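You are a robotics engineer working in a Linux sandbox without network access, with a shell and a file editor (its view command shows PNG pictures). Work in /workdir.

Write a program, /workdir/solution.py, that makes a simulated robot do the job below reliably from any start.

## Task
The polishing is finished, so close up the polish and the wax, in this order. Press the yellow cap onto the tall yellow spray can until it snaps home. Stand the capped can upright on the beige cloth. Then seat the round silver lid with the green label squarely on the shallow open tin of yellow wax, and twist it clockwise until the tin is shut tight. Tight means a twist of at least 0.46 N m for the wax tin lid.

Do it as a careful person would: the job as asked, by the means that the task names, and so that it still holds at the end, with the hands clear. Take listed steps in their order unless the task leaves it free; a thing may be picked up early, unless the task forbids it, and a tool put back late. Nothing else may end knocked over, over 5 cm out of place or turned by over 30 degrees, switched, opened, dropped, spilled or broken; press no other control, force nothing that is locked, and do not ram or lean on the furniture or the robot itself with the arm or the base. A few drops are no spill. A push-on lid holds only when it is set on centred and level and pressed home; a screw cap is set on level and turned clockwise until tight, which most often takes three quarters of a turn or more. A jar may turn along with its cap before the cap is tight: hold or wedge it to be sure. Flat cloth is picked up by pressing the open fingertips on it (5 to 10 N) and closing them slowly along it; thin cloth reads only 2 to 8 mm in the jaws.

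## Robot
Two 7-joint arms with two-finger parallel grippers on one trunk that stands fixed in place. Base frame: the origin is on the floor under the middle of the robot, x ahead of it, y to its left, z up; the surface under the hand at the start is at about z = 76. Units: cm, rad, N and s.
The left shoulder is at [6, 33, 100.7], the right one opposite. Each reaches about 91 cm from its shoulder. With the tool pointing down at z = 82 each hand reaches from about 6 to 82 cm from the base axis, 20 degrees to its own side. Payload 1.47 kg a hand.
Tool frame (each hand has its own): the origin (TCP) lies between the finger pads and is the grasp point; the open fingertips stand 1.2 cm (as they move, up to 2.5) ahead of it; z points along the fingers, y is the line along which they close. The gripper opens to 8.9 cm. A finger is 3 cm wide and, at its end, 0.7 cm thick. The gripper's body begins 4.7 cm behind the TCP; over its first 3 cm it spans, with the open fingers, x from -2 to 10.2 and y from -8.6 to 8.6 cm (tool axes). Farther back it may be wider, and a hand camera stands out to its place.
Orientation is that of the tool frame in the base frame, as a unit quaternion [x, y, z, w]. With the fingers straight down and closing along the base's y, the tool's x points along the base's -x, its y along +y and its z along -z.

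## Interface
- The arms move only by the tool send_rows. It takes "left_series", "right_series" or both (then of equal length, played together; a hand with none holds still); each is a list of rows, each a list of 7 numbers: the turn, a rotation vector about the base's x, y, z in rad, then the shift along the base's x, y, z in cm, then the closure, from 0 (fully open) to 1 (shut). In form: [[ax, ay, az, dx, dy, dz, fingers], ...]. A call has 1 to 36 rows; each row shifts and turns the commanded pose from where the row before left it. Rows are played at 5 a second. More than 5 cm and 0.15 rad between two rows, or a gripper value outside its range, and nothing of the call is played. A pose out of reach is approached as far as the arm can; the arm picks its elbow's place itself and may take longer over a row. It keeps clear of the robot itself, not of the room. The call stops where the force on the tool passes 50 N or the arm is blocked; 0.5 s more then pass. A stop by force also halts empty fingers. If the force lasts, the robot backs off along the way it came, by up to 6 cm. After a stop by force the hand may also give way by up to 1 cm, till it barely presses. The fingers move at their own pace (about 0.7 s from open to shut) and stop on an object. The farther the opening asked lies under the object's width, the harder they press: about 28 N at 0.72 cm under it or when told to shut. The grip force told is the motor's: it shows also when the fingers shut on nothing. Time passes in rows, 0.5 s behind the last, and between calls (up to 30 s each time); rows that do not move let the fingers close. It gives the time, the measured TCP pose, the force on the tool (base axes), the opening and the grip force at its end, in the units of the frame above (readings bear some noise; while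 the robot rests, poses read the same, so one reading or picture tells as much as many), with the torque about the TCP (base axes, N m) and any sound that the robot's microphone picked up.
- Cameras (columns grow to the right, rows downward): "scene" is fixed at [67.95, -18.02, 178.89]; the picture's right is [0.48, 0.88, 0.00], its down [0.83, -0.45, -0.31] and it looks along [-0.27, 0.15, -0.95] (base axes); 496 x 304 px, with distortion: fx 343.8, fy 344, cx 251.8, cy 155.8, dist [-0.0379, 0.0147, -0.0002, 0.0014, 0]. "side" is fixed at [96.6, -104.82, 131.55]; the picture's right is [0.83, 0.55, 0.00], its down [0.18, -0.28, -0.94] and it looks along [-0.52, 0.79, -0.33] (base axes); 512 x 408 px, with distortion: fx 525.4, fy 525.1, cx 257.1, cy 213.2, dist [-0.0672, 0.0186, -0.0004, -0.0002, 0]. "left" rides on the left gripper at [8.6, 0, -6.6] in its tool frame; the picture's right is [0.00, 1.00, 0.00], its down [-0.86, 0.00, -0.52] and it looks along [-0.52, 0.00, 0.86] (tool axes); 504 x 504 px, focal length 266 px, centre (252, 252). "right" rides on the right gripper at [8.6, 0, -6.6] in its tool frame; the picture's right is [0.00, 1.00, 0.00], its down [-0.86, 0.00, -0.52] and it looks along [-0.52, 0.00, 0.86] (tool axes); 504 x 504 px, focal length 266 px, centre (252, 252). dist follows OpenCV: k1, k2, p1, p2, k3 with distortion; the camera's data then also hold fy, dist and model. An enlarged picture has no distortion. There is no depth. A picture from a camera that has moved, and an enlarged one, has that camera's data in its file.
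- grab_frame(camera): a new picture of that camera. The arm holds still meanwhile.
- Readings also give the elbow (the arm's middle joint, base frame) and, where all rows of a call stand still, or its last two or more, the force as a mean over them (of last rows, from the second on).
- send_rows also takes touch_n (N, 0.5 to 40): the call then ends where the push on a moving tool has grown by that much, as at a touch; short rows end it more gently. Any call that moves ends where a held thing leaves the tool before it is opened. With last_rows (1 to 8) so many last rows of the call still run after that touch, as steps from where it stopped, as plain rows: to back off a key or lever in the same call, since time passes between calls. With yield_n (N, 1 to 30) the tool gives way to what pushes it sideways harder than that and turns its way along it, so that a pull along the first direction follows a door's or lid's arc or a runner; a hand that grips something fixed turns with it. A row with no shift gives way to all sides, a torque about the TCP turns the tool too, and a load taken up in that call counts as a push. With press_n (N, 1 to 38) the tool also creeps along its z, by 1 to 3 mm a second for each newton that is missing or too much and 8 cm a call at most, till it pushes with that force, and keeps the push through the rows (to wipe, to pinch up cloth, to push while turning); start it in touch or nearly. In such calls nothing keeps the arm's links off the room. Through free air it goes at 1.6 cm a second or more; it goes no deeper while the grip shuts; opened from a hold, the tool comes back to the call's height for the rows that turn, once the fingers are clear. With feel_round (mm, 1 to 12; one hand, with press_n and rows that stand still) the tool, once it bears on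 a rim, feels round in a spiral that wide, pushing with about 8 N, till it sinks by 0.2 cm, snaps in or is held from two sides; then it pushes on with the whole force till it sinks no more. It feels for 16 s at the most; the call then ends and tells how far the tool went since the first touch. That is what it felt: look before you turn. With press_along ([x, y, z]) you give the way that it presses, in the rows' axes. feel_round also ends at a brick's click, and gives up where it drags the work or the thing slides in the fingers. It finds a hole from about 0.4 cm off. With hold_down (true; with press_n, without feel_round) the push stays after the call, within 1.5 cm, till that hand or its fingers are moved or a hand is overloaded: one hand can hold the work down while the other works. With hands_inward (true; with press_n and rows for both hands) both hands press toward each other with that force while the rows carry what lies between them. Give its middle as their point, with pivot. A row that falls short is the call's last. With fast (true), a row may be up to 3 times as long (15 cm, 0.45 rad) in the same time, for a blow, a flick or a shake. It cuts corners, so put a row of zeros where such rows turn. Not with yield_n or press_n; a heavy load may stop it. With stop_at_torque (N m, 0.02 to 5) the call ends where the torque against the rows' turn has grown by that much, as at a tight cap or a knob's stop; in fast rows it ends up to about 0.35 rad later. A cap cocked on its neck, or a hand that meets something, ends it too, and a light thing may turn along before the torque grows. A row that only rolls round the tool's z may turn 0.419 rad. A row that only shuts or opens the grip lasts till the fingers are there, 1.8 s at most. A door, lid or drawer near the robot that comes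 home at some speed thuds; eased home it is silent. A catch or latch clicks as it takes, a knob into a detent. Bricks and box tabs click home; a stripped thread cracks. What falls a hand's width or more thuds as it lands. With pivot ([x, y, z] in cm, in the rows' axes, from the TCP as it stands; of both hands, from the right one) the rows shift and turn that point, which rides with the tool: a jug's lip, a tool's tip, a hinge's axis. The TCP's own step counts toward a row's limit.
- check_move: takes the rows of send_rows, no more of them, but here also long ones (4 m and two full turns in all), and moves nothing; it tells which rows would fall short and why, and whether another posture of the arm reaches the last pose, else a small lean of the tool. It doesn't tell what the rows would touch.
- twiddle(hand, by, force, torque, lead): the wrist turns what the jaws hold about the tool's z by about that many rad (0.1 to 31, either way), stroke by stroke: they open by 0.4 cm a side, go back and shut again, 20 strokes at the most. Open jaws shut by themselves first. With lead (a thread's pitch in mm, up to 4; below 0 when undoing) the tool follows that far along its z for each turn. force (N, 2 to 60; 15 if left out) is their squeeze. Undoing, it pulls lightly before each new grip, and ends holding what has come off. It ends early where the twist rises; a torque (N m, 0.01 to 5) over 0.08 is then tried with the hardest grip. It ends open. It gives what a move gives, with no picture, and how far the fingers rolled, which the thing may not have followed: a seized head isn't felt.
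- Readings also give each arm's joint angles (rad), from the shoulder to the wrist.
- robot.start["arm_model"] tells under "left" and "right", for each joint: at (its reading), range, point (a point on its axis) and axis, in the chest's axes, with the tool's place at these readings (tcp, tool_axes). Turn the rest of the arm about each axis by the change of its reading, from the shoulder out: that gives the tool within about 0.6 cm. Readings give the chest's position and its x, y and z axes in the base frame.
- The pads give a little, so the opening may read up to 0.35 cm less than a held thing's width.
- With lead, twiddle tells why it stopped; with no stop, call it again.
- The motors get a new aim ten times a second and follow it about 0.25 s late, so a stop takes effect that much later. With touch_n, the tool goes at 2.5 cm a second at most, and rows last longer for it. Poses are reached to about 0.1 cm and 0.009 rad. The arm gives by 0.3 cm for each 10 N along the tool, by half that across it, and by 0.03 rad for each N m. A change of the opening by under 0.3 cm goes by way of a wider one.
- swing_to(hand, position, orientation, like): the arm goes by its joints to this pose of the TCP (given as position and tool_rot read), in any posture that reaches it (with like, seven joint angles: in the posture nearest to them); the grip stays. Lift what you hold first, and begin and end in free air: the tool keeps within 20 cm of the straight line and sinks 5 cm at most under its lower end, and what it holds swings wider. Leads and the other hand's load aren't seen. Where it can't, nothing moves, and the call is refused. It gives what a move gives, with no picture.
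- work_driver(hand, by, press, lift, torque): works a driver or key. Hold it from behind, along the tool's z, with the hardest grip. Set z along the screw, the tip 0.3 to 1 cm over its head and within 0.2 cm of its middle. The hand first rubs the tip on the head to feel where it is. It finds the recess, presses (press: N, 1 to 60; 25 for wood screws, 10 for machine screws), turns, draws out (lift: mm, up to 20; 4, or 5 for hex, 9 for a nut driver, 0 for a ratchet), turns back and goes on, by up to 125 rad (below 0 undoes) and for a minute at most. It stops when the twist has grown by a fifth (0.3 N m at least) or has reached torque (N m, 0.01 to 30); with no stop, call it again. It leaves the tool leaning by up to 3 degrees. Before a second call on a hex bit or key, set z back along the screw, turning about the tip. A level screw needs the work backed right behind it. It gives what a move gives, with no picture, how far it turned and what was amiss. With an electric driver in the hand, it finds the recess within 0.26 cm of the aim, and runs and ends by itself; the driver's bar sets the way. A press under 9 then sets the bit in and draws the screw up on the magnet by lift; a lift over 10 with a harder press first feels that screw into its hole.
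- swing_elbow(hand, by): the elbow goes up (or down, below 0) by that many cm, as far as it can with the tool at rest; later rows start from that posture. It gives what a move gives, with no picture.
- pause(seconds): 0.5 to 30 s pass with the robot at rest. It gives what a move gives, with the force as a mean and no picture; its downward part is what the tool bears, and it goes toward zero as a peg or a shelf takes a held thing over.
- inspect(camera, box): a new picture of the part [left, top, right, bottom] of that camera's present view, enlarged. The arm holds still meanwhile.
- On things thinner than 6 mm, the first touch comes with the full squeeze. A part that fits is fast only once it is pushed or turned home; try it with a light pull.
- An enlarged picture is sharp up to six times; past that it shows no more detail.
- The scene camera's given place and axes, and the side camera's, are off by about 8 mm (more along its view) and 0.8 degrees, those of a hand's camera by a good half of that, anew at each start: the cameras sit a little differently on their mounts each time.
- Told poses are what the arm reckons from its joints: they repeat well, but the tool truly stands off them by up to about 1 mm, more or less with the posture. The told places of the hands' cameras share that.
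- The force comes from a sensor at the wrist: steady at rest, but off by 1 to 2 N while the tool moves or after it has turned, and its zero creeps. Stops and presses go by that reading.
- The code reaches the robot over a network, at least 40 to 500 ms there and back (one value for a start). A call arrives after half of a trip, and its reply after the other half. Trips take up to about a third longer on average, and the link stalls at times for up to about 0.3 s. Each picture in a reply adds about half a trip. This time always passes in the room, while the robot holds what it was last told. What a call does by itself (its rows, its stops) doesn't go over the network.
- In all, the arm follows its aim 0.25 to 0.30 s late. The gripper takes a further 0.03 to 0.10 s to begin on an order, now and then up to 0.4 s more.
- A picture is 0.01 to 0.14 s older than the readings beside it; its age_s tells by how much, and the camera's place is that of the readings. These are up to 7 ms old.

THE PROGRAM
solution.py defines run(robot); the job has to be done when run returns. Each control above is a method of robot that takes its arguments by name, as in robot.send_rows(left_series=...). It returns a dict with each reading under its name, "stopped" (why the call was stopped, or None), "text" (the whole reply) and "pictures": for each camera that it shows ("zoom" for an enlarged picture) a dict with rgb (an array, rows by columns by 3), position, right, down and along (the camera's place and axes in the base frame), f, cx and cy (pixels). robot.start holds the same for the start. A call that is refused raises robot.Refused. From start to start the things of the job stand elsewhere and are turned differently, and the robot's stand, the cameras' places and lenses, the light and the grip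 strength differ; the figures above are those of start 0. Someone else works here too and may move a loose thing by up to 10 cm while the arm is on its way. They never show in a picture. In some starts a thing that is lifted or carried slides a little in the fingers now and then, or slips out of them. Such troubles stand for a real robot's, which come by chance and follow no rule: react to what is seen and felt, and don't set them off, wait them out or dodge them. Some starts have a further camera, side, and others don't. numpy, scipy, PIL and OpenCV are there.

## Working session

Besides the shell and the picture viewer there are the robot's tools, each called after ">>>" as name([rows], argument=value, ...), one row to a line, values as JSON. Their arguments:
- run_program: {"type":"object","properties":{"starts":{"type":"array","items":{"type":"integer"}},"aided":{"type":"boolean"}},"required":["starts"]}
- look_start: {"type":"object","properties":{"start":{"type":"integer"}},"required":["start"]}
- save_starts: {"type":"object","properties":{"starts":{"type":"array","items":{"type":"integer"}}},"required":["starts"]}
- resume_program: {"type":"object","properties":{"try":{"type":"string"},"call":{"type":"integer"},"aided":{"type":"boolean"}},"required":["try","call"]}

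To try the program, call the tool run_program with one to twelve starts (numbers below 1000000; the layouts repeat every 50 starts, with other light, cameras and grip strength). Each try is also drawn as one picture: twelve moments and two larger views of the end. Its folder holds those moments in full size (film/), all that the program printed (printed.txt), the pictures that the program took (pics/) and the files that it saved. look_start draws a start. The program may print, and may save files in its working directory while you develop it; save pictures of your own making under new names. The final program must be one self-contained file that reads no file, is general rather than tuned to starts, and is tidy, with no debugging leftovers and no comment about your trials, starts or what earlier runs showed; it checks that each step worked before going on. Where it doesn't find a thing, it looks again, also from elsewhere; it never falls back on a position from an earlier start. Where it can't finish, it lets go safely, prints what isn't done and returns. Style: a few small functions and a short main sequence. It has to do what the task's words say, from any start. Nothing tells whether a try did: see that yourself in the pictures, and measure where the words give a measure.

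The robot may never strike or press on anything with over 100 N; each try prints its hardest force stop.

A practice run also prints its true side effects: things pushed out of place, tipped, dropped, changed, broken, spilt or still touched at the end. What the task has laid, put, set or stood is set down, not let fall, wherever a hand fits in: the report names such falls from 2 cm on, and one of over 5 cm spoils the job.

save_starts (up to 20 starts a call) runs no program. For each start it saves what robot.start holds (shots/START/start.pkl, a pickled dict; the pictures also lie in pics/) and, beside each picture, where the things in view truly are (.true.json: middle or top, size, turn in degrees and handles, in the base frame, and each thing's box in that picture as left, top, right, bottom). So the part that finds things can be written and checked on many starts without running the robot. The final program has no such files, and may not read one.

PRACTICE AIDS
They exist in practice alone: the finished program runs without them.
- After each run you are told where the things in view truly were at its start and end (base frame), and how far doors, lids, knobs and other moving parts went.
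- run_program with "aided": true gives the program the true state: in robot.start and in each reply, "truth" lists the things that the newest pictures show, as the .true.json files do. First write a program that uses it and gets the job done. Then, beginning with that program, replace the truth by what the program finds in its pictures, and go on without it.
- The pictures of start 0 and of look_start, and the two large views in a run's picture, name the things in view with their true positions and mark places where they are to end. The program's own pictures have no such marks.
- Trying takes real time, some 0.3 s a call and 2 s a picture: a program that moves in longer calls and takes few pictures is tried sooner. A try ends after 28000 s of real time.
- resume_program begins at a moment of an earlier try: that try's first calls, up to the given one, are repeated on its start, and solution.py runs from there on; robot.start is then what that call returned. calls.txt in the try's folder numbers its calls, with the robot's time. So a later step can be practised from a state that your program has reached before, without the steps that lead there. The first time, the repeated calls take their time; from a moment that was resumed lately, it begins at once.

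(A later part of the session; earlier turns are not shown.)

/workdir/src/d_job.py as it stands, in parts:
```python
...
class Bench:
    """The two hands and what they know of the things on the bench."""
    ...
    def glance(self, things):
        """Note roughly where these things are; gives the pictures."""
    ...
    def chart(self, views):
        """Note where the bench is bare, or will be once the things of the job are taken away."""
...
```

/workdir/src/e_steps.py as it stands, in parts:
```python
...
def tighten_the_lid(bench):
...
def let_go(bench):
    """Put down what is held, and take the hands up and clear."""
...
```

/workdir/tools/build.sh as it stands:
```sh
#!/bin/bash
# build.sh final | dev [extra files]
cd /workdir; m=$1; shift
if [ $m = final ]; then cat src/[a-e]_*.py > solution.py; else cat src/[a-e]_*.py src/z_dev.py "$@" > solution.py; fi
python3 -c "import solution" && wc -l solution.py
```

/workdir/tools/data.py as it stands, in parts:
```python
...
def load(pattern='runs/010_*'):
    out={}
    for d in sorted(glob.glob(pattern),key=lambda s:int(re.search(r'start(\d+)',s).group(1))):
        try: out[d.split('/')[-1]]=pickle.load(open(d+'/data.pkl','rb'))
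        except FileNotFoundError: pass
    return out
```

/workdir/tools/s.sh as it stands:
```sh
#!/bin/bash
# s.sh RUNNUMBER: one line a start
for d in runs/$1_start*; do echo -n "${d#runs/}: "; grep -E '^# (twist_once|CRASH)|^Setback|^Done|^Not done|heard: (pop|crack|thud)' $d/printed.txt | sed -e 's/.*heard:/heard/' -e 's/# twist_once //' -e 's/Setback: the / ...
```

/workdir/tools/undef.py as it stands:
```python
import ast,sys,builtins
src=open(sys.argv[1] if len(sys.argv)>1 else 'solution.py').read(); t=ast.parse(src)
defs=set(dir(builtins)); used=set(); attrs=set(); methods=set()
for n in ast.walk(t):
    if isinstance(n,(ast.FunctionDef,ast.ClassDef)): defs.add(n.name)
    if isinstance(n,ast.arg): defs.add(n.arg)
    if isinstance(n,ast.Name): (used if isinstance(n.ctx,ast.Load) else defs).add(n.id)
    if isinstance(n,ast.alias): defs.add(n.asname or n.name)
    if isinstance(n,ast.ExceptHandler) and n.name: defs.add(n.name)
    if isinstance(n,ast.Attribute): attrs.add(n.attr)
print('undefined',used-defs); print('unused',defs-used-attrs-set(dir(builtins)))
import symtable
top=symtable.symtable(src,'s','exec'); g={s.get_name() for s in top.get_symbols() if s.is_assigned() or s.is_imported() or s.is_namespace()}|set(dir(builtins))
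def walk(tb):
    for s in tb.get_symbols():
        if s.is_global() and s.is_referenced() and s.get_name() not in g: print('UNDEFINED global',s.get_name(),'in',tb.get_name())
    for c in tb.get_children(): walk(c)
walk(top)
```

View /workdir/view/a.png

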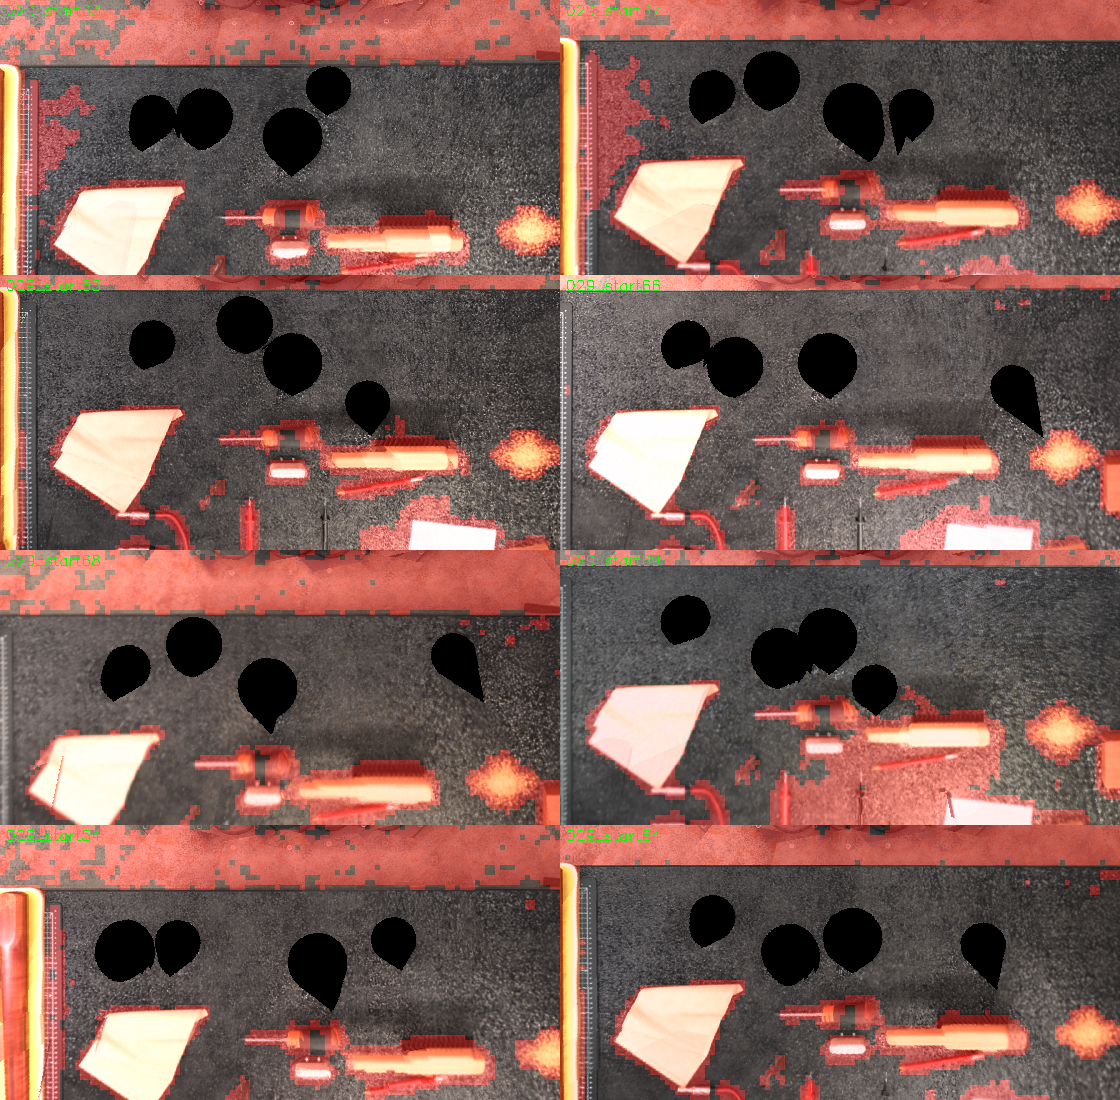

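```bash
cd /workdir && grep '# survey' runs/029_start63/printed.txt; python3 - <<'E'
import pickle
D=pickle.load(open('runs/029_start63/data.pkl','rb'))
print([repr(d['mount']) for d in D if d['hand']=='right'][-1])
E
sed -n 158,166p runs/029_start63/calls.txt | cut -c1-150; grep -n '^#\|^Setb' runs/029_start63/printed.txt | sed -n 15,40p | cut -c1-200
```

```text
# survey yellow cap [ 46.78 -20.26  78.6 ] tilt 0.0 ERR [ 0.78 -0.26  0.  ] true tilt 0; spray can [40.77 15.36 85.75] tilt 0.0 ERR [0.57 0.16 0.05] true tilt 0 mount [ 0.48 -0.57  0.57  0.   -0.   -0.  ]
array([ 0.47977876, -0.568929  ,  0.56832818,  0.00181915, -0.00213397,
       -0.00479791])
158 284.1 s send_rows
159 285.9 s send_rows
160 291.5 s send_rows
161 293.3 s send_rows
162 296.3 s send_rows
163 299.6 s swing_to
164 299.7 s grab_frame
165 301.1 s swing_to
166 301.2 s inspect
82:# check_grasp p37 0.87 [-0.03  6.65  0.  ] capped can [ 63.45 -10.61  90.18] tilt 0.3 ERR [-0.15  0.19  1.18] true tilt 1
84:# check_grasp p38 0.88 [-0.03  6.65  0.  ] capped can [ 68.56 -27.93  93.55] tilt 0.1 ERR [-0.04  0.17  1.15] true tilt 1
85:# spot p38 True [1.0, 0.39] cloth [ 68.5 -28.   76.3] tilt 0.0 ERR [ 1.9 -1.  -0.5] true tilt None
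95:# examine p43 True [0.38, 0.55] capped can [ 68.36 -27.83  86.88] tilt 1.1 ERR [0.16 0.17 0.98] true tilt 1
102:# examine p48 True [0.62, 0.62] tin lid [50.07  8.19 83.43] tilt 0.0 ERR [ 0.07  0.19 -0.07] true tilt 0
109:# examine p53 True [0.94, 0.96] wax tin [45.93 -9.45 77.1 ] tilt 0.0 ERR [0.13 0.15 0.  ] true tilt 0
115:# spot p54 True [0.94, 0.7] tin lid [50.04  8.22 83.49] tilt 0.0 ERR [ 0.04  0.22 -0.01] true tilt 0
122:# check_grasp p55 0.92 [-0.04  0.12  0.  ] tin lid [45.89 -9.4  85.71] tilt 0.3 ERR [-0.11  0.2  -0.39] true tilt 1
123:# spot p55 True [0.92, 0.98] wax tin [45.84 -9.46 77.1 ] tilt 0.0 ERR [0.04 0.14 0.  ] true tilt 0
135:# examine p60 True [0.54, 0.61] tin lid [46.06 -9.33 78.56] tilt 4.7 ERR [ 0.16  0.17 -0.04] true tilt 5
136:Setback: the lid does not sit squarely on the tin
148:# examine p65 True [0.5, 0.55] tin lid [46.06 -9.34 78.54] tilt 4.3 ERR [ 0.16  0.16 -0.06] true tilt 5
154:# spot p66 True [0.5, 0.72] tin lid [46.01 -9.3  78.53] tilt 4.3 ERR [ 0.11  0.2  -0.07] true tilt 5
161:# check_grasp p67 0.55 [ 0.35  0.01 -0.07] tin lid [45.5  -9.6  86.09] tilt 1.8 ERR [-0.4  -0.    0.19] true tilt 4
162:# spot p67 True [0.55, 0.97] wax tin [46.06 -9.01 77.1 ] tilt 0.0 ERR [-0.14  0.19  0.  ] true tilt 0
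174:# examine p72 True [0.34, 0.62] tin lid [46.47 -8.94 78.42] tilt 10.4 [-0.14 -0.11  0.98] ERR [ 0.17  0.16 -0.08] true tilt 11
175:Setback: the lid does not sit squarely on the tin
187:# examine p77 True [0.25, 0.63] tin lid [46.43 -8.93 78.32] tilt 10.5 [-0.14 -0.12  0.98] ERR [ 0.13  0.17 -0.18] true tilt 11
193:# spot p78 True [0.25, 0.86] tin lid [46.41 -8.9  78.35] tilt 10.5 [-0.14 -0.12  0.98] ERR [ 0.11  0.2  -0.15] true tilt 11
198:# free_spot [60. -6.]
201:# check_grasp p79 0.48 [ 0.46 -0.05 -0.01] tin lid [60.02 -5.72 79.93] tilt 0.4 ERR [0.02 0.28 0.03] true tilt 0
204:Setback: the tin lid met something too high up
205:# free_spot [60. -6.]
208:# check_grasp p80 0.46 [ 0.46 -0.05 -0.01] tin lid [59.96 -6.04 79.95] tilt 0.4 ERR [0.06 0.36 0.05] true tilt 1
223:# examine p85 True [0.6, 0.66] tin lid [59.97 -6.22 76.48] tilt 0.0 ERR [ 0.17  0.18 -0.02] true tilt 0
230:# examine p90 True [0.93, 0.94] wax tin [46.93 -8.47 77.1 ] tilt 0.0 ERR [0.13 0.13 0.  ] true tilt 0
```

```bash
cd /workdir && cat > exp/res.py <<'E'
def experiment(robot):
    bench = Bench(robot); bench.sounds.append('snap'); bench.capped_can.centre = np.array([68.2, -28, 86.9])
    bench.right.mount[:] = [0.47977876, -0.568929, 0.56832818, 0.00181915, -0.00213397, -0.00479791]; bench.right.calibrated = True
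    bench.stand.height = 7; bench.stand.centre = np.array([50, 8, 79.5]); bench.tin.centre = np.array([45.84, -9.46, 77.1])
    bench.chart(bench.glance([bench.lid]))
    for _ in range(3):
        try: tighten_the_lid(bench); print('Done'); break
        except Setback as e: print('Setback:', e); let_go(bench)
    let_go(bench)
E
bash tools/build.sh dev exp/res.py; sed -n 122,134p runs/029_start63/printed.txt | cut -c1-220
```

```text
1135 solution.py
# check_grasp p55 0.92 [-0.04  0.12  0.  ] tin lid [45.89 -9.4  85.71] tilt 0.3 ERR [-0.11  0.2  -0.39] true tilt 1
# spot p55 True [0.92, 0.98] wax tin [45.84 -9.46 77.1 ] tilt 0.0 ERR [0.04 0.14 0.  ] true tilt 0
   r 278.1 [45.81 -9.47 85.91 -0.21  0.    0.  ] f [0.2 0.  0.3] t [0.   0.04 0.01] w 8.52 24.1 q [ 0.42  0.13  0.11  2.23 -0.01  0.79 -2.38]
   r 284.1 [45.88 -9.42 78.53 -0.21  0.    0.  ] f [ 0.2 -0.2  0. ] t [0.03 0.03 0.01] w 8.32 24.5 touch_n=3 q [ 0.42  0.29  0.11  2.27 -0.05  0.59 -2.36] stopped in row 27 (right hand): the force on the tool changed by 
   r 285.9 [45.96 -9.37 78.44 -0.21  0.    0.  ] f [-0.3 -0.9  6.8] t [-0.16  0.06  0.  ] w 8.32 24.6 press_n=7 q [ 0.42  0.29  0.11  2.26 -0.06  0.59 -2.35]
   r 291.5 [45.98 -9.24 77.74 -2.5   0.    0.  ] f [-1.3  1.9  6.3] t [ 0.05 -0.1   0.15] w 8.24 24.0 press_n=7 q [ 0.76  0.32 -0.22  2.26  0.13  0.57 -0.2 ]
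   r 293.3 [45.96 -9.26 77.74 -2.51  0.   -0.  ] f [-0.4  0.4 -0.1] t [-0.05 -0.06  0.  ] w 8.88 0.1 q [ 0.76  0.32 -0.22  2.26  0.13  0.57 -0.2 ]
   r 296.3 [ 45.93  -9.42 106.15  -2.51  -0.01   0.  ] f [-0.3  0.1 -0.7] t [-0.01 -0.06 -0.01] w 8.88 0.1 q [ 0.75 -0.05 -0.21  1.83 -0.01  1.37 -0.09]
   r 299.6 [ 38.98  -9.26 111.01  -0.2    0.     0.  ] f [ 0.   0.1 -0.3] t [-0.02  0.    0.  ] w 8.88 0.0 q [ 0.68 -0.24 -0.05  1.88 -0.01  1.5  -2.31]
   r 301.1 [ 43.07  -8.38 107.49  -0.3    0.    -0.  ] f [-0.4 -0.2 -0.3] t [ 0.02 -0.07  0.  ] w 8.88 0.1 q [ 0.66 -0.12 -0.07  1.86 -0.01  1.4  -2.25]
   r 303.8 [ 39.87 -11.08 102.5   -1.6   -0.     0.  ] f [-0.3 -0.1 -0.2] t [ 0.01 -0.05  0.  ] w 8.88 0.1 q [ 0.54 -0.25  0.03  2.14  0.01  1.26 -0.97]
   r 306.8 [ 49.91  -9.12 102.5   -3.1   -0.01   0.  ] f [-0.3  0.3 -0.1] t [-0.04 -0.05  0.  ] w 8.88 0.1 q [ 0.44  0.08  0.06  1.78 -0.    1.29  0.46]
   r 309.5 [ 39.58  -9.25 102.44   1.88  -0.    -0.  ] f [-0.6 -0.3  0. ] t [ 0.04 -0.08  0.  ] w 8.88 0.0 q [ 0.44 -0.23  0.16  2.11  0.04  1.25  1.84]
```

>>> resume_program(try="029_start63", call=162, aided=true)

```text
start 63: the program ran to its end; ended at 537 s after 129 calls; force stops 0; side effects: none; picture: runs/034_start63/film.png
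truly, at the start (base frame, cm): furniture polish can middle [40.2, 15.2, 85.7], turned 145.0 degrees; polishing cloth middle [66.6, -27.0, 76.8], its own corners [[60.5, -14.0, 76.1], [68.4, -29.1, 76.1], [70.8, -39.9, 76.1], [80.4, -25.9, 76.1]], 70% lying open; wax tin middle [45.8, -9.6, 77.1], turned 175.0 degrees; wax tin lid middle [50.0, 8.0, 83.5], turned -90.0 degrees; maple test block middle [50.0, 8.0, 79.5], turned -90.0 degrees; lid middle [46.0, -20.0, 78.6], turned -90.0 degrees
truly, at the end (base frame, cm): furniture polish can middle [68.2, -28.0, 85.9], turned 146.0 degrees; polishing cloth middle [66.5, -26.9, 76.6], its own corners [[60.7, -13.8, 76.1], [67.9, -29.2, 76.0], [70.8, -39.9, 76.1], [80.4, -25.9, 76.1]], 71% lying open; wax tin middle [46.3, -9.2, 77.1], turned 125.0 degrees; lid middle [68.1, -27.8, 95.1], turned -74.0 degrees; wax tin lid middle [46.3, -9.2, 78.1], turned 108.0 degrees
```

```bash
cd /workdir && grep '^#\|^Setb\|^Done' runs/034_start63/printed.txt | grep -v move_finger | cut -c1-200; cat tools/seat.py; python3 tools/seat.py | tail -60
```

```text
# examine p9 True [0.49, 0.59] tin lid [46.07 -9.34 78.52] tilt 4.6 ERR [ 0.17  0.16 -0.08] true tilt 5
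# spot p10 True [0.49, 0.74] tin lid [46.02 -9.31 78.52] tilt 4.6 ERR [ 0.12  0.19 -0.08] true tilt 5
# free_spot [ 50. -22.]
# check_grasp p11 0.39 [ 0.23 -0.14 -0.05] tin lid [ 49.74 -21.73  80.13] tilt 0.4 ERR [-0.16  0.37  0.13] true tilt 4
# examine p16 True [0.64, 0.7] tin lid [ 50.08 -22.28  76.34] tilt 0.0 ERR [ 0.18  0.12 -0.16] true tilt 0
# examine p21 True [0.85, 0.93] wax tin [46.28 -9.08 77.1 ] tilt 0.0 ERR [0.18 0.12 0.  ] true tilt 0
# spot p22 True [0.85, 0.74] tin lid [ 50.03 -22.22  76.4 ] tilt 0.0 ERR [ 0.13  0.18 -0.1 ] true tilt 0
# check_grasp p23 1.02 [-0.01  1.26 -0.  ] tin lid [46.25 -9.04 85.64] tilt 0.2 ERR [-0.05  0.16 -0.26] true tilt 0
# spot p23 True [1.02, 0.98] wax tin [46.23 -9.07 77.1 ] tilt 0.0 ERR [0.13 0.13 0.  ] true tilt 0
# examine p28 True [0.59, 0.59] tin lid [46.43 -9.24 77.94] tilt 0.0 ERR [ 0.13  0.16 -0.26] true tilt 0
# spot p29 True [0.59, 0.76] tin lid [46.4  -9.26 78.02] tilt 0.0 ERR [ 0.1   0.14 -0.18] true tilt 0
# twist_once 0.13
# spot p30 True [0.59, 0.78] tin lid [46.35 -9.22 78.01] tilt 0.0 ERR [ 0.15 -0.02 -0.09] true tilt 0
# twist_once 0.65
Done
exec(open('tools/off.py').read())
import os
np.set_printoptions(suppress=True,precision=2,linewidth=200)
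if 'new' in sys.argv:
  out=[]
  for r in sorted(glob.glob('runs/01[69]_*')+glob.glob('runs/02[1239]*')+glob.glob('runs/0[3-9]*')):
    try: D=pickle.load(open(r+'/data.pkl','rb'))
    except Exception: continue
    L=open(r+'/printed.txt').read().split('\n')
    num=lambda l:np.array(re.search(r'\[([^\]]*)\]',l).group(1).split(),float)
    for i,l in enumerate(L):
        if l.startswith('# spot') and 'wax tin [' in l and 'touch_n=3' in L[i+2] and 'ERR' in l:
            d=D[int(l.split()[2][1:])]
            out.append(dict(id=r[5:8]+'s'+r.split('start')[1],d=d,est=num(l[l.index('wax tin'):]),touch=num(L[i+2]),press=num(L[i+3]) if 'press_n' in L[i+3] else None,ok='squarely' not in ''.join(L[i:i+16])))
  pickle.dump(out,open('view/seat.pkl','wb'))
C=pickle.load(open('view/seat.pkl','rb')); R=[]
_,_,_,tin,lid,_=make_things()
for c in C:
    d=c['d']; T=d['truth']
    if 'wax tin lid' not in T: continue
    tl=np.array(T['wax tin lid']['centre']); tt=np.array(T['wax tin']['centre'])
    v=mk(d,fingers=False); x,y,z=rotation(d['pose']).as_matrix().T
    s,g=rate([v],replace(lid,centre=d['held'][1],axis=d['held'][2]),SHIFT,first=0.5)
    v=mk(d); v.hide_thing(g,0.15); s2,h=rate([v],replace(tin,centre=c['est']),SLIDE,first=0.6)
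    off=(tl-d['pose'][:3]+c['touch'][:3]-tt)[:2]
    ex=(c['touch'][:3]-d['pose'][:3]+d['held'][1]-c['est'])[:2]
    R.append(np.r_[off,ex,(d['held'][1]-tl)[:2],(c['est']-tt)[:2],(g.centre-tl)[:2],(h.centre-tt)[:2]])
    if not c['ok'] or np.hypot(*off)>0.19: print(c['id'],c['ok'],'off',off,'exec',ex,'lid',R[-1][4:6],'tin',R[-1][6:8],'seen lid',R[-1][8:10],'seen tin',R[-1][10:12],'tilt',T['wax tin lid']['tilt'],'press',(c['press']-c['touch'])[:3] if c['press'] is not None else '')
R=np.array(R); print(len(R)); print(R.mean(0)); print(R.std(0))
print('believed',(R[:,4:6]-R[:,6:8]).mean(0),(R[:,4:6]-R[:,6:8]).std(0),'seen',(R[:,8:10]-R[:,10:12]).mean(0),(R[:,8:10]-R[:,10:12]).std(0))
019s18 False off [0.13 0.06] exec [0.02 0.08] lid [-0.04 -0.04] tin [ 0.07 -0.06] seen lid [ 0.02 -0.08] seen tin [ 0.01 -0.1 ] tilt 1 press [ 0.1   0.03 -0.13]
021s20 True off [-0.25 -0.07] exec [-0.05  0.03] lid [0.15 0.05] tin [-0.05 -0.05] seen lid [ 0.19 -0.07] seen tin [-0.07 -0.09] tilt 0 press [ 0.07  0.04 -0.2 ]
022s33 True off [0.22 0.05] exec [ 0.   -0.02] lid [-0.14  0.14] tin [0.08 0.21] seen lid [-0.18  0.31] seen tin [-0.09  0.27] tilt 1 press [ 0.09  0.09 -0.3 ]
029s63 False off [ 0.22 -0.03] exec [0.07 0.03] lid [-0.11  0.2 ] tin [0.04 0.14] seen lid [-0.14  0.16] seen tin [-0.13  0.12] tilt 1 press [ 0.08  0.05 -0.09]
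029s63 False off [0.28 0.02] exec [ 0.43 -0.02] lid [0.01 0.15] tin [-0.14  0.19] seen lid [-0.16 -0.04] seen tin [-0.14  0.2 ] tilt 4 press [ 0.14 -0.02 -0.35]
53
[ 0.02  0.02  0.02  0.01 -0.   -0.   -0.01  0.01  0.   -0.01 -0.05  0.02]
[0.09 0.07 0.07 0.04 0.06 0.06 0.06 0.07 0.1  0.1  0.08 0.1 ]
believed [ 0.   -0.01] [0.08 0.06] seen [ 0.05 -0.03] [0.08 0.06]
```

```bash
cd /workdir && bash tools/build.sh dev && python3 tools/undef.py
```

```text
1126 solution.py
undefined set()
unused {'__getattr__', '__init__', '_'}
UNDEFINED global self in top
```

>>> run_program(starts=[70,71,72,73,74,75,76,77,78,79,80,81], aided=true)

```text
start 70: the program ran to its end; ended at 468 s after 249 calls; force stops 0; side effects: none; picture: runs/035_start70/film.png
truly, at the start (base frame, cm): furniture polish can middle [40.8, 34.6, 85.7], turned -132.0 degrees; polishing cloth middle [61.6, -27.0, 76.8], its own corners [[55.6, -14.0, 76.1], [63.4, -29.1, 76.1], [65.9, -39.9, 76.1], [75.4, -25.9, 76.1]], 70% lying open; wax tin middle [43.8, -9.2, 77.1], turned -94.0 degrees; lid middle [41.0, -20.0, 78.6], turned -90.0 degrees; wax tin lid middle [45.0, 8.0, 83.5], turned -90.0 degrees; maple test block middle [45.0, 8.0, 79.5], turned -90.0 degrees; cross screwdriver middle [59.5, 2.0, 77.5], turned -86.0 degrees
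truly, at the end (base frame, cm): furniture polish can middle [63.1, -28.1, 85.9], turned -134.0 degrees; polishing cloth middle [61.6, -27.0, 76.6], its own corners [[55.6, -13.9, 76.1], [63.2, -29.1, 76.0], [65.9, -39.9, 76.1], [75.4, -25.9, 76.2]], 70% lying open; wax tin middle [44.2, -9.1, 77.1], turned -104.0 degrees; lid middle [63.0, -27.9, 95.1], turned -91.0 degrees; wax tin lid middle [44.2, -9.1, 78.1], turned 159.0 degrees
truly, parts that move: second tuning key turns from 0 (shut) to 360 (open) degrees: 0 at the start, 0 to 0 on the way, 0 at the end; third tuning key turns from 0 (shut) to 360 (open) degrees: 0 at the start, 0 to 0 on the way, 0 at the end; fourth tuning key turns from 0 (shut) to 360 (open) degrees: -0 at the start, -0 to -0 on the way, -0 at the end; fifth tuning key turns from 0 (shut) to 360 (open) degrees: 0 at the start, 0 to 0 on the way, 0 at the end; first tuning key turns from 0 (shut) to 360 (open) degrees: 0 at the start, 0 to 0 on the way, 0 at the end; sixth tuning key turns from 0 (shut) to 360 (open) degrees: -0 at the start, -0 to -0 on the way, -0 at the end

start 71: the program ran to its end; ended at 523 s after 261 calls; force stops 0; side effects: none; picture: runs/035_start71/film.png
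truly, at the start (base frame, cm): furniture polish can middle [33.9, 43.6, 85.7], turned -26.0 degrees; polishing cloth middle [61.6, -27.0, 76.8], its own corners [[55.5, -14.0, 76.1], [63.4, -29.1, 76.1], [65.8, -39.9, 76.1], [75.4, -25.9, 76.1]], 70% lying open; wax tin middle [34.7, 4.6, 77.1], turned -7.0 degrees; wax tin lid middle [45.0, 8.0, 83.5], turned -90.0 degrees; lid middle [41.0, -20.0, 78.6], turned -90.0 degrees; maple test block middle [45.0, 8.0, 79.5], turned -90.0 degrees; cross screwdriver middle [59.5, 2.0, 77.5], turned -86.0 degrees
truly, at the end (base frame, cm): furniture polish can middle [62.6, -27.4, 85.9], turned -27.0 degrees; polishing cloth middle [61.6, -27.0, 76.6], its own corners [[55.6, -13.9, 76.1], [63.0, -29.2, 76.0], [65.9, -39.9, 76.1], [75.4, -25.8, 76.1]], 70% lying open; wax tin middle [35.1, 5.0, 77.1], turned -21.0 degrees; lid middle [62.5, -27.2, 95.1], turned -91.0 degrees
truly, parts that move: first tuning key turns from 0 (shut) to 360 (open) degrees: 0 at the start, 0 to 0 on the way, 0 at the end; second tuning key turns from 0 (shut) to 360 (open) degrees: 0 at the start, 0 to 0 on the way, 0 at the end; third tuning key turns from 0 (shut) to 360 (open) degrees: 0 at the start, 0 to 0 on the way, 0 at the end; fourth tuning key turns from 0 (shut) to 360 (open) degrees: -0 at the start, -0 to -0 on the way, -0 at the end; fifth tuning key turns from 0 (shut) to 360 (open) degrees: 0 at the start, 0 to 0 on the way, 0 at the end

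start 72: the program ran to its end; ended at 462 s after 248 calls; force stops 0; side effects: none; picture: runs/035_start72/film.png
truly, at the start (base frame, cm): furniture polish can middle [49.8, 50.6, 85.7], turned 57.0 degrees; polishing cloth middle [66.6, -22.0, 76.8], its own corners [[60.5, -9.0, 76.1], [68.4, -24.1, 76.1], [70.9, -34.9, 76.1], [80.4, -20.9, 76.1]], 70% lying open; wax tin middle [46.0, -2.7, 77.1], turned -45.0 degrees; wax tin lid middle [50.0, 13.0, 83.5], turned -90.0 degrees; maple test block middle [50.0, 13.0, 79.5], turned -90.0 degrees; lid middle [46.0, -15.0, 78.6], turned -90.0 degrees; bench brush middle [66.8, 31.9, 78.3], turned -90.0 degrees
truly, at the end (base frame, cm): furniture polish can middle [67.6, -22.1, 85.9], turned 57.0 degrees; polishing cloth middle [66.6, -22.0, 76.5], its own corners [[60.6, -8.9, 76.1], [68.1, -24.2, 76.0], [70.9, -34.9, 76.1], [80.4, -20.8, 76.3]], 70% lying open; wax tin middle [46.4, -2.6, 77.1], turned -52.0 degrees; lid middle [67.6, -21.9, 95.1], turned -91.0 degrees
truly, parts that move: first tuning key turns from 0 (shut) to 360 (open) degrees: 0 at the start, 0 to 0 on the way, 0 at the end; second tuning key turns from 0 (shut) to 360 (open) degrees: 0 at the start, 0 to 0 on the way, 0 at the end; third tuning key turns from 0 (shut) to 360 (open) degrees: 0 at the start, 0 to 0 on the way, 0 at the end; fourth tuning key turns from 0 (shut) to 360 (open) degrees: -0 at the start, -0 to -0 on the way, -0 at the end; fifth tuning key turns from 0 (shut) to 360 (open) degrees: 0 at the start, 0 to 0 on the way, 0 at the end

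start 73: the program ran to its end; ended at 724 s after 381 calls; force stops 0; side effects: none; picture: runs/035_start73/film.png
truly, at the start (base frame, cm): furniture polish can middle [46.0, 39.4, 85.7], turned 152.0 degrees; polishing cloth middle [56.6, -27.0, 76.8], its own corners [[50.5, -14.0, 76.1], [58.4, -29.1, 76.1], [60.8, -39.9, 76.1], [70.4, -25.9, 76.1]], 70% lying open; wax tin middle [29.3, -1.4, 77.1], turned -24.0 degrees; wax tin lid middle [40.0, 8.0, 83.5], turned -90.0 degrees; maple test block middle [40.0, 8.0, 79.5], turned -90.0 degrees; lid middle [36.0, -20.0, 78.6], turned -90.0 degrees; bench brush middle [56.8, 26.9, 78.3], turned -90.0 degrees
truly, at the end (base frame, cm): furniture polish can middle [57.4, -27.3, 85.9], turned 172.0 degrees; polishing cloth middle [56.6, -27.0, 76.5], its own corners [[50.6, -13.9, 76.1], [58.2, -29.2, 76.0], [60.9, -39.9, 76.1], [70.4, -25.9, 76.3]], 70% lying open; wax tin middle [29.6, -1.1, 77.1], turned -32.0 degrees; lid middle [57.3, -27.1, 95.1], turned -97.0 degrees; guitar neck middle [58.9, -50.7, 78.7], turned -90.0 degrees; bench brush middle [56.8, 26.9, 78.3], turned -90.0 degrees
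truly, parts that move: first tuning key turns from 0 (shut) to 360 (open) degrees: 0 at the start, 0 to 0 on the way, 0 at the end; second tuning key turns from 0 (shut) to 360 (open) degrees: 0 at the start, 0 to 0 on the way, 0 at the end; third tuning key turns from 0 (shut) to 360 (open) degrees: 0 at the start, 0 to 0 on the way, 0 at the end; fourth tuning key turns from 0 (shut) to 360 (open) degrees: -0 at the start, -0 to -0 on the way, -0 at the end; fifth tuning key turns from 0 (shut) to 360 (open) degrees: 0 at the start, 0 to 0 on the way, 0 at the end

start 74: the program ran to its end; ended at 538 s after 250 calls; force stops 0; side effects: none; picture: runs/035_start74/film.png
truly, at the start (base frame, cm): furniture polish can middle [37.4, 36.8, 85.7], turned -130.0 degrees; polishing cloth middle [61.6, -22.0, 76.8], its own corners [[55.5, -9.0, 76.1], [63.4, -24.1, 76.1], [65.9, -34.9, 76.1], [75.4, -20.9, 76.1]], 70% lying open; wax tin middle [38.9, 2.5, 77.1], turned 32.0 degrees; wax tin lid middle [45.0, 13.0, 83.5], turned -90.0 degrees; lid middle [41.0, -15.0, 78.6], turned -90.0 degrees; maple test block middle [45.0, 13.0, 79.5], turned -90.0 degrees; bench brush middle [61.8, 31.9, 78.3], turned -90.0 degrees; cross screwdriver middle [59.5, 7.0, 77.5], turned -86.0 degrees; penlight battery middle [69.0, -1.5, 78.5], turned -90.0 degrees; spare pickup middle [65.5, 12.0, 76.8], turned -90.0 degrees
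truly, at the end (base frame, cm): furniture polish can middle [62.5, -22.4, 85.9], turned -135.0 degrees; polishing cloth middle [61.7, -22.0, 76.5], its own corners [[55.6, -8.9, 76.1], [63.2, -24.1, 76.0], [65.9, -34.9, 76.1], [75.4, -20.9, 76.2]], 69% lying open; wax tin middle [39.3, 2.6, 77.1], turned 17.0 degrees; lid middle [62.4, -22.2, 95.3], turned -105.0 degrees; guitar neck middle [63.9, -45.7, 78.7], turned -90.0 degrees
truly, parts that move: first tuning key turns from 0 (shut) to 360 (open) degrees: 0 at the start, 0 to 0 on the way, 0 at the end; second tuning key turns from 0 (shut) to 360 (open) degrees: 0 at the start, 0 to 0 on the way, 0 at the end; third tuning key turns from 0 (shut) to 360 (open) degrees: 0 at the start, 0 to 0 on the way, 0 at the end; fourth tuning key turns from 0 (shut) to 360 (open) degrees: -0 at the start, -0 to -0 on the way, -0 at the end

start 75: the program ran to its end; ended at 470 s after 223 calls; force stops 0; side effects: none; picture: runs/035_start75/film.png
truly, at the start (base frame, cm): furniture polish can middle [38.0, 16.6, 85.7], turned 2.0 degrees; polishing cloth middle [61.6, -27.0, 76.8], its own corners [[55.5, -14.0, 76.1], [63.4, -29.1, 76.1], [65.8, -39.9, 76.1], [75.4, -25.9, 76.1]], 70% lying open; wax tin middle [40.9, -5.2, 77.1], turned -178.0 degrees; wax tin lid middle [45.0, 8.0, 83.5], turned -90.0 degrees; maple test block middle [45.0, 8.0, 79.5], turned -90.0 degrees; lid middle [41.0, -20.0, 78.6], turned -90.0 degrees; cross screwdriver middle [59.5, 2.0, 77.5], turned -86.0 degrees; bench brush middle [61.8, 26.9, 78.3], turned -90.0 degrees; spare pickup middle [65.5, 7.0, 76.8], turned -90.0 degrees
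truly, at the end (base frame, cm): furniture polish can middle [62.6, -27.4, 85.9], turned 9.0 degrees; polishing cloth middle [61.6, -27.0, 76.6], its own corners [[55.7, -13.9, 76.1], [63.1, -29.2, 76.0], [65.9, -40.0, 76.1], [75.4, -25.8, 76.3]], 69% lying open; wax tin middle [41.0, -5.0, 77.1], turned 169.0 degrees; lid middle [62.6, -27.1, 95.1], turned -84.0 degrees; wax tin lid middle [41.0, -5.0, 78.1], turned 152.0 degrees
truly, parts that move: first tuning key turns from 0 (shut) to 360 (open) degrees: 0 at the start, 0 to 0 on the way, 0 at the end; second tuning key turns from 0 (shut) to 360 (open) degrees: 0 at the start, 0 to 0 on the way, 0 at the end; third tuning key turns from 0 (shut) to 360 (open) degrees: 0 at the start, 0 to 0 on the way, 0 at the end; fourth tuning key turns from 0 (shut) to 360 (open) degrees: -0 at the start, -0 to -0 on the way, -0 at the end

start 76: the program ran to its end; ended at 481 s after 249 calls; force stops 0; side effects: none; picture: runs/035_start76/film.png
truly, at the start (base frame, cm): furniture polish can middle [44.2, 44.8, 85.7], turned 159.0 degrees; polishing cloth middle [66.6, -22.0, 76.8], its own corners [[60.6, -9.0, 76.1], [68.4, -24.1, 76.1], [70.9, -34.9, 76.1], [80.4, -20.9, 76.1]], 70% lying open; wax tin middle [43.9, 1.1, 77.1], turned 74.0 degrees; wax tin lid middle [50.0, 13.0, 83.5], turned -90.0 degrees; maple test block middle [50.0, 13.0, 79.5], turned -90.0 degrees; lid middle [46.0, -15.0, 78.6], turned -90.0 degrees; bench brush middle [66.8, 31.9, 78.3], turned -90.0 degrees
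truly, at the end (base frame, cm): furniture polish can middle [67.4, -21.6, 85.9], turned 159.0 degrees; polishing cloth middle [66.6, -22.0, 76.6], its own corners [[60.6, -8.9, 76.1], [68.2, -24.1, 76.0], [70.9, -34.9, 76.1], [80.4, -20.9, 76.2]], 70% lying open; wax tin middle [44.2, 1.2, 77.1], turned 68.0 degrees; lid middle [67.4, -21.3, 95.2], turned -91.0 degrees
truly, parts that move: fourth tuning key turns from 0 (shut) to 360 (open) degrees: -0 at the start, -0 to -0 on the way, -0 at the end; second tuning key turns from 0 (shut) to 360 (open) degrees: 0 at the start, 0 to 0 on the way, 0 at the end; third tuning key turns from 0 (shut) to 360 (open) degrees: 0 at the start, 0 to 0 on the way, 0 at the end; fifth tuning key turns from 0 (shut) to 360 (open) degrees: 0 at the start, 0 to 0 on the way, 0 at the end; first tuning key turns from 0 (shut) to 360 (open) degrees: 0 at the start, 0 to 0 on the way, 0 at the end

start 77: the program ran to its end; ended at 414 s after 221 calls; force stops 0; side effects: none; picture: runs/035_start77/film.png
truly, at the start (base frame, cm): furniture polish can middle [33.0, 12.0, 85.7], turned 77.0 degrees; polishing cloth middle [61.6, -27.0, 76.8], its own corners [[55.5, -14.0, 76.1], [63.4, -29.1, 76.1], [65.8, -39.9, 76.1], [75.4, -25.9, 76.1]], 70% lying open; wax tin middle [39.3, -7.9, 77.1], turned -114.0 degrees; wax tin lid middle [45.0, 8.0, 83.5], turned -90.0 degrees; maple test block middle [45.0, 8.0, 79.5], turned -90.0 degrees; lid middle [41.0, -20.0, 78.6], turned -90.0 degrees; cross screwdriver middle [59.5, 2.0, 77.5], turned -86.0 degrees; spare pickup middle [65.5, 7.0, 76.8], turned -90.0 degrees; bench brush middle [61.8, 26.9, 78.3], turned -90.0 degrees
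truly, at the end (base frame, cm): furniture polish can middle [62.5, -27.5, 85.9], turned 77.0 degrees; polishing cloth middle [61.6, -27.0, 76.6], its own corners [[55.6, -13.9, 76.1], [63.1, -29.2, 76.0], [65.9, -39.9, 76.1], [75.4, -25.9, 76.1]], 70% lying open; wax tin middle [39.6, -7.8, 77.1], turned -124.0 degrees; lid middle [62.4, -27.3, 95.1], turned -90.0 degrees; wax tin lid middle [39.6, -7.8, 78.1], turned 158.0 degrees
truly, parts that move: first tuning key turns from 0 (shut) to 360 (open) degrees: 0 at the start, 0 to 0 on the way, 0 at the end; second tuning key turns from 0 (shut) to 360 (open) degrees: 0 at the start, 0 to 0 on the way, 0 at the end; third tuning key turns from 0 (shut) to 360 (open) degrees: 0 at the start, 0 to 0 on the way, 0 at the end; fourth tuning key turns from 0 (shut) to 360 (open) degrees: -0 at the start, -0 to -0 on the way, -0 at the end; fifth tuning key turns from 0 (shut) to 360 (open) degrees: 0 at the start, 0 to 0 on the way, 0 at the end; sixth tuning key turns from 0 (shut) to 360 (open) degrees: -0 at the start, -0 to -0 on the way, -0 at the end

start 78: the program ran to its end; ended at 520 s after 249 calls; force stops 0; side effects: none; picture: runs/035_start78/film.png
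truly, at the start (base frame, cm): furniture polish can middle [49.5, 33.6, 85.7], turned 39.0 degrees; polishing cloth middle [56.6, -32.0, 76.8], its own corners [[50.5, -19.0, 76.1], [58.4, -34.1, 76.1], [60.8, -44.9, 76.1], [70.4, -30.9, 76.1]], 70% lying open; wax tin middle [33.1, -9.2, 77.1], turned -33.0 degrees; wax tin lid middle [40.0, 3.0, 83.5], turned -90.0 degrees; maple test block middle [40.0, 3.0, 79.5], turned -90.0 degrees; lid middle [36.0, -25.0, 78.6], turned -90.0 degrees; bench brush middle [56.8, 21.9, 78.3], turned -90.0 degrees; cross screwdriver middle [54.5, -3.0, 77.5], turned -86.0 degrees
truly, at the end (base frame, cm): furniture polish can middle [57.5, -32.3, 85.9], turned 39.0 degrees; polishing cloth middle [56.6, -32.0, 76.6], its own corners [[50.6, -18.9, 76.1], [58.1, -34.2, 76.0], [60.9, -44.9, 76.1], [70.4, -30.8, 76.3]], 69% lying open; wax tin middle [33.4, -9.0, 77.1], turned -41.0 degrees; lid middle [57.5, -32.1, 95.1], turned -104.0 degrees; wax tin lid middle [33.4, -9.0, 78.1], turned 160.0 degrees
truly, parts that move: first tuning key turns from 0 (shut) to 360 (open) degrees: 0 at the start, 0 to 0 on the way, 0 at the end; third tuning key turns from 0 (shut) to 360 (open) degrees: 0 at the start, 0 to 0 on the way, 0 at the end; fourth tuning key turns from 0 (shut) to 360 (open) degrees: -0 at the start, -0 to -0 on the way, -0 at the end; fifth tuning key turns from 0 (shut) to 360 (open) degrees: 0 at the start, 0 to 0 on the way, 0 at the end; second tuning key turns from 0 (shut) to 360 (open) degrees: 0 at the start, 0 to 0 on the way, 0 at the end

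start 79: the program ran to its end; ended at 470 s after 251 calls; force stops 0; side effects: none; picture: runs/035_start79/film.png
truly, at the start (base frame, cm): furniture polish can middle [39.6, 46.9, 85.7], turned 16.0 degrees; polishing cloth middle [61.6, -27.0, 76.8], its own corners [[55.5, -14.0, 76.1], [63.4, -29.1, 76.1], [65.8, -39.9, 76.1], [75.4, -25.9, 76.1]], 70% lying open; wax tin middle [49.6, -3.2, 77.1], turned -47.0 degrees; wax tin lid middle [45.0, 8.0, 83.5], turned -90.0 degrees; maple test block middle [45.0, 8.0, 79.5], turned -90.0 degrees; lid middle [41.0, -20.0, 78.6], turned -90.0 degrees; cross screwdriver middle [59.5, 2.0, 77.5], turned -86.0 degrees
truly, at the end (base frame, cm): furniture polish can middle [62.6, -27.4, 85.9], turned 17.0 degrees; polishing cloth middle [61.7, -27.0, 76.5], its own corners [[55.6, -13.9, 76.1], [63.2, -29.2, 76.0], [65.9, -39.9, 76.1], [75.4, -25.9, 76.2]], 69% lying open; wax tin middle [49.9, -3.1, 77.1], turned -57.0 degrees; lid middle [62.5, -27.2, 95.1], turned -90.0 degrees
truly, parts that move: second tuning key turns from 0 (shut) to 360 (open) degrees: 0 at the start, 0 to 0 on the way, 0 at the end; third tuning key turns from 0 (shut) to 360 (open) degrees: 0 at the start, 0 to 0 on the way, 0 at the end; fourth tuning key turns from 0 (shut) to 360 (open) degrees: -0 at the start, -0 to -0 on the way, -0 at the end; fifth tuning key turns from 0 (shut) to 360 (open) degrees: 0 at the start, 0 to 0 on the way, 0 at the end; first tuning key turns from 0 (shut) to 360 (open) degrees: 0 at the start, 0 to 0 on the way, 0 at the end

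start 80: the program ran to its end; ended at 532 s after 285 calls; force stops 0; side effects: none; picture: runs/035_start80/film.png
truly, at the start (base frame, cm): furniture polish can middle [36.3, 39.3, 85.7], turned 15.0 degrees; polishing cloth middle [61.6, -22.0, 76.8], its own corners [[55.5, -9.0, 76.1], [63.4, -24.1, 76.1], [65.9, -34.9, 76.1], [75.4, -20.9, 76.1]], 70% lying open; wax tin middle [44.8, 1.3, 77.1], turned 88.0 degrees; wax tin lid middle [45.0, 13.0, 83.5], turned -90.0 degrees; maple test block middle [45.0, 13.0, 79.5], turned -90.0 degrees; lid middle [41.0, -15.0, 78.6], turned -90.0 degrees; bench brush middle [61.8, 31.9, 78.3], turned -90.0 degrees; cross screwdriver middle [59.5, 7.0, 77.5], turned -86.0 degrees
truly, at the end (base frame, cm): furniture polish can middle [62.5, -22.3, 85.9], turned 15.0 degrees; polishing cloth middle [61.7, -22.0, 76.6], its own corners [[55.6, -8.9, 76.1], [63.2, -24.1, 76.0], [65.9, -35.0, 76.1], [75.4, -20.9, 76.2]], 70% lying open; wax tin middle [45.1, 1.4, 77.1], turned 82.0 degrees; lid middle [62.4, -22.1, 95.1], turned 31.0 degrees; guitar neck middle [63.9, -45.7, 78.7], turned -90.0 degrees
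truly, parts that move: first tuning key turns from 0 (shut) to 360 (open) degrees: 0 at the start, 0 to 0 on the way, 0 at the end; second tuning key turns from 0 (shut) to 360 (open) degrees: 0 at the start, 0 to 0 on the way, 0 at the end; third tuning key turns from 0 (shut) to 360 (open) degrees: 0 at the start, 0 to 0 on the way, 0 at the end; fourth tuning key turns from 0 (shut) to 360 (open) degrees: -0 at the start, -0 to -0 on the way, -0 at the end; fifth tuning key turns from 0 (shut) to 360 (open) degrees: 0 at the start, 0 to 0 on the way, 0 at the end

start 81: the program ran to its end; ended at 548 s after 293 calls; force stops 0; side effects: none; picture: runs/035_start81/film.png
truly, at the start (base frame, cm): furniture polish can middle [44.4, 42.6, 85.7], turned 159.0 degrees; polishing cloth middle [66.6, -27.0, 76.8], its own corners [[60.5, -14.0, 76.1], [68.4, -29.1, 76.1], [70.8, -39.9, 76.1], [80.4, -25.9, 76.1]], 70% lying open; wax tin middle [42.7, -3.2, 77.1], turned -3.0 degrees; wax tin lid middle [50.0, 8.0, 83.5], turned -90.0 degrees; lid middle [46.0, -20.0, 78.6], turned -90.0 degrees; maple test block middle [50.0, 8.0, 79.5], turned -90.0 degrees
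truly, at the end (base frame, cm): furniture polish can middle [67.5, -27.2, 85.9], turned 159.0 degrees; polishing cloth middle [66.6, -27.0, 76.6], its own corners [[60.7, -13.9, 76.1], [68.1, -29.2, 76.0], [70.9, -39.9, 76.1], [80.4, -25.8, 76.3]], 70% lying open; wax tin middle [43.6, -3.0, 77.1], turned -30.0 degrees; lid middle [67.5, -27.0, 95.1], turned -91.0 degrees
truly, parts that move: first tuning key turns from 0 (shut) to 360 (open) degrees: 0 at the start, 0 to 0 on the way, 0 at the end; second tuning key turns from 0 (shut) to 360 (open) degrees: 0 at the start, 0 to 0 on the way, 0 at the end; third tuning key turns from 0 (shut) to 360 (open) degrees: 0 at the start, 0 to 0 on the way, 0 at the end; fourth tuning key turns from 0 (shut) to 360 (open) degrees: -0 at the start, -0 to -0 on the way, -0 at the end; fifth tuning key turns from 0 (shut) to 360 (open) degrees: 0 at the start, 0 to 0 on the way, 0 at the end
```

```bash
cd /workdir; bash tools/s.sh 035; grep -c -E "leant on|was blocked" runs/035*/printed.txt; cat tools/l.sh tools/r.sh; grep -n "heard" runs/035_start74/printed.txt | cut -c1-260
```

```text
035_start70: 0.30;0.82;Done.;
035_start71: 0.05;0.31;0.81;Done.;
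035_start72: 0.38;0.75;Done.;
035_start73: 2 !spray can slipped out of the fingers;2 !right arm fell short;0.47;0.75;Done.;
035_start74: 0.25;0.73;Done.;
035_start75: 0.19;0.74;Done.;
035_start76: 0.37;0.77;Done.;
035_start77: 0.36;0.76;Done.;
035_start78: 0.23;0.73;Done.;
035_start79: 0.30;0.76;Done.;
035_start80: heard thud stopped in row 10 (right hand): the held thing left the tool;!yellow cap slipped out of the fingers;0.41;0.75;Done.;
035_start81: 0.16;0.09;2 0.15;0.76;Done.;
runs/035_start70/printed.txt:0
runs/035_start71/printed.txt:0
runs/035_start72/printed.txt:0
runs/035_start73/printed.txt:0
runs/035_start74/printed.txt:0
runs/035_start75/printed.txt:0
runs/035_start76/printed.txt:0
runs/035_start77/printed.txt:0
runs/035_start78/printed.txt:0
runs/035_start79/printed.txt:0
runs/035_start80/printed.txt:0
runs/035_start81/printed.txt:0
#!/bin/bash
# l.sh run [width]: numbered, without motion lines that carry no remark
grep -n '' runs/$1/printed.txt | sed -e 's/ q \[[^]]*\]//' -e 's/  */ /g' -e 's/\[ /[/g' -e 's/(.* hand): the force on the tool changed by as much as was asked/touch/' | grep -v ':\s*$' | grep -E -v '^[0-9]+: [lr] .* w [0-9.]+ [0-9.-]+( [a-z_]+=[0-9.]+)*$' | cut -c1-${2:-170}
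#!/bin/bash
# r.sh run from to [width]
grep -n '' runs/$1/printed.txt | sed -n "$2,$3p" | sed -e 's/ q \[[^]]*\]//' -e 's/  */ /g' -e 's/\[ /[/g' -e 's/(.* hand): the force on the tool changed by as much as was asked/touch/' | cut -c1-${4:-170}
83:   r 220.2 [ 36.99  19.86 100.23  -1.57  -0.05  -0.  ] f [-0.2 -0.8  0.6] t [ 0.05  0.01 -0.01] w 0.0 19.6 touch_n=3 q [ 0.91  0.56  0.22  1.18 -0.13  1.46 -0.46] heard: snap stopped in row 10 (right hand): the force on the tool changed by as much as was as
```

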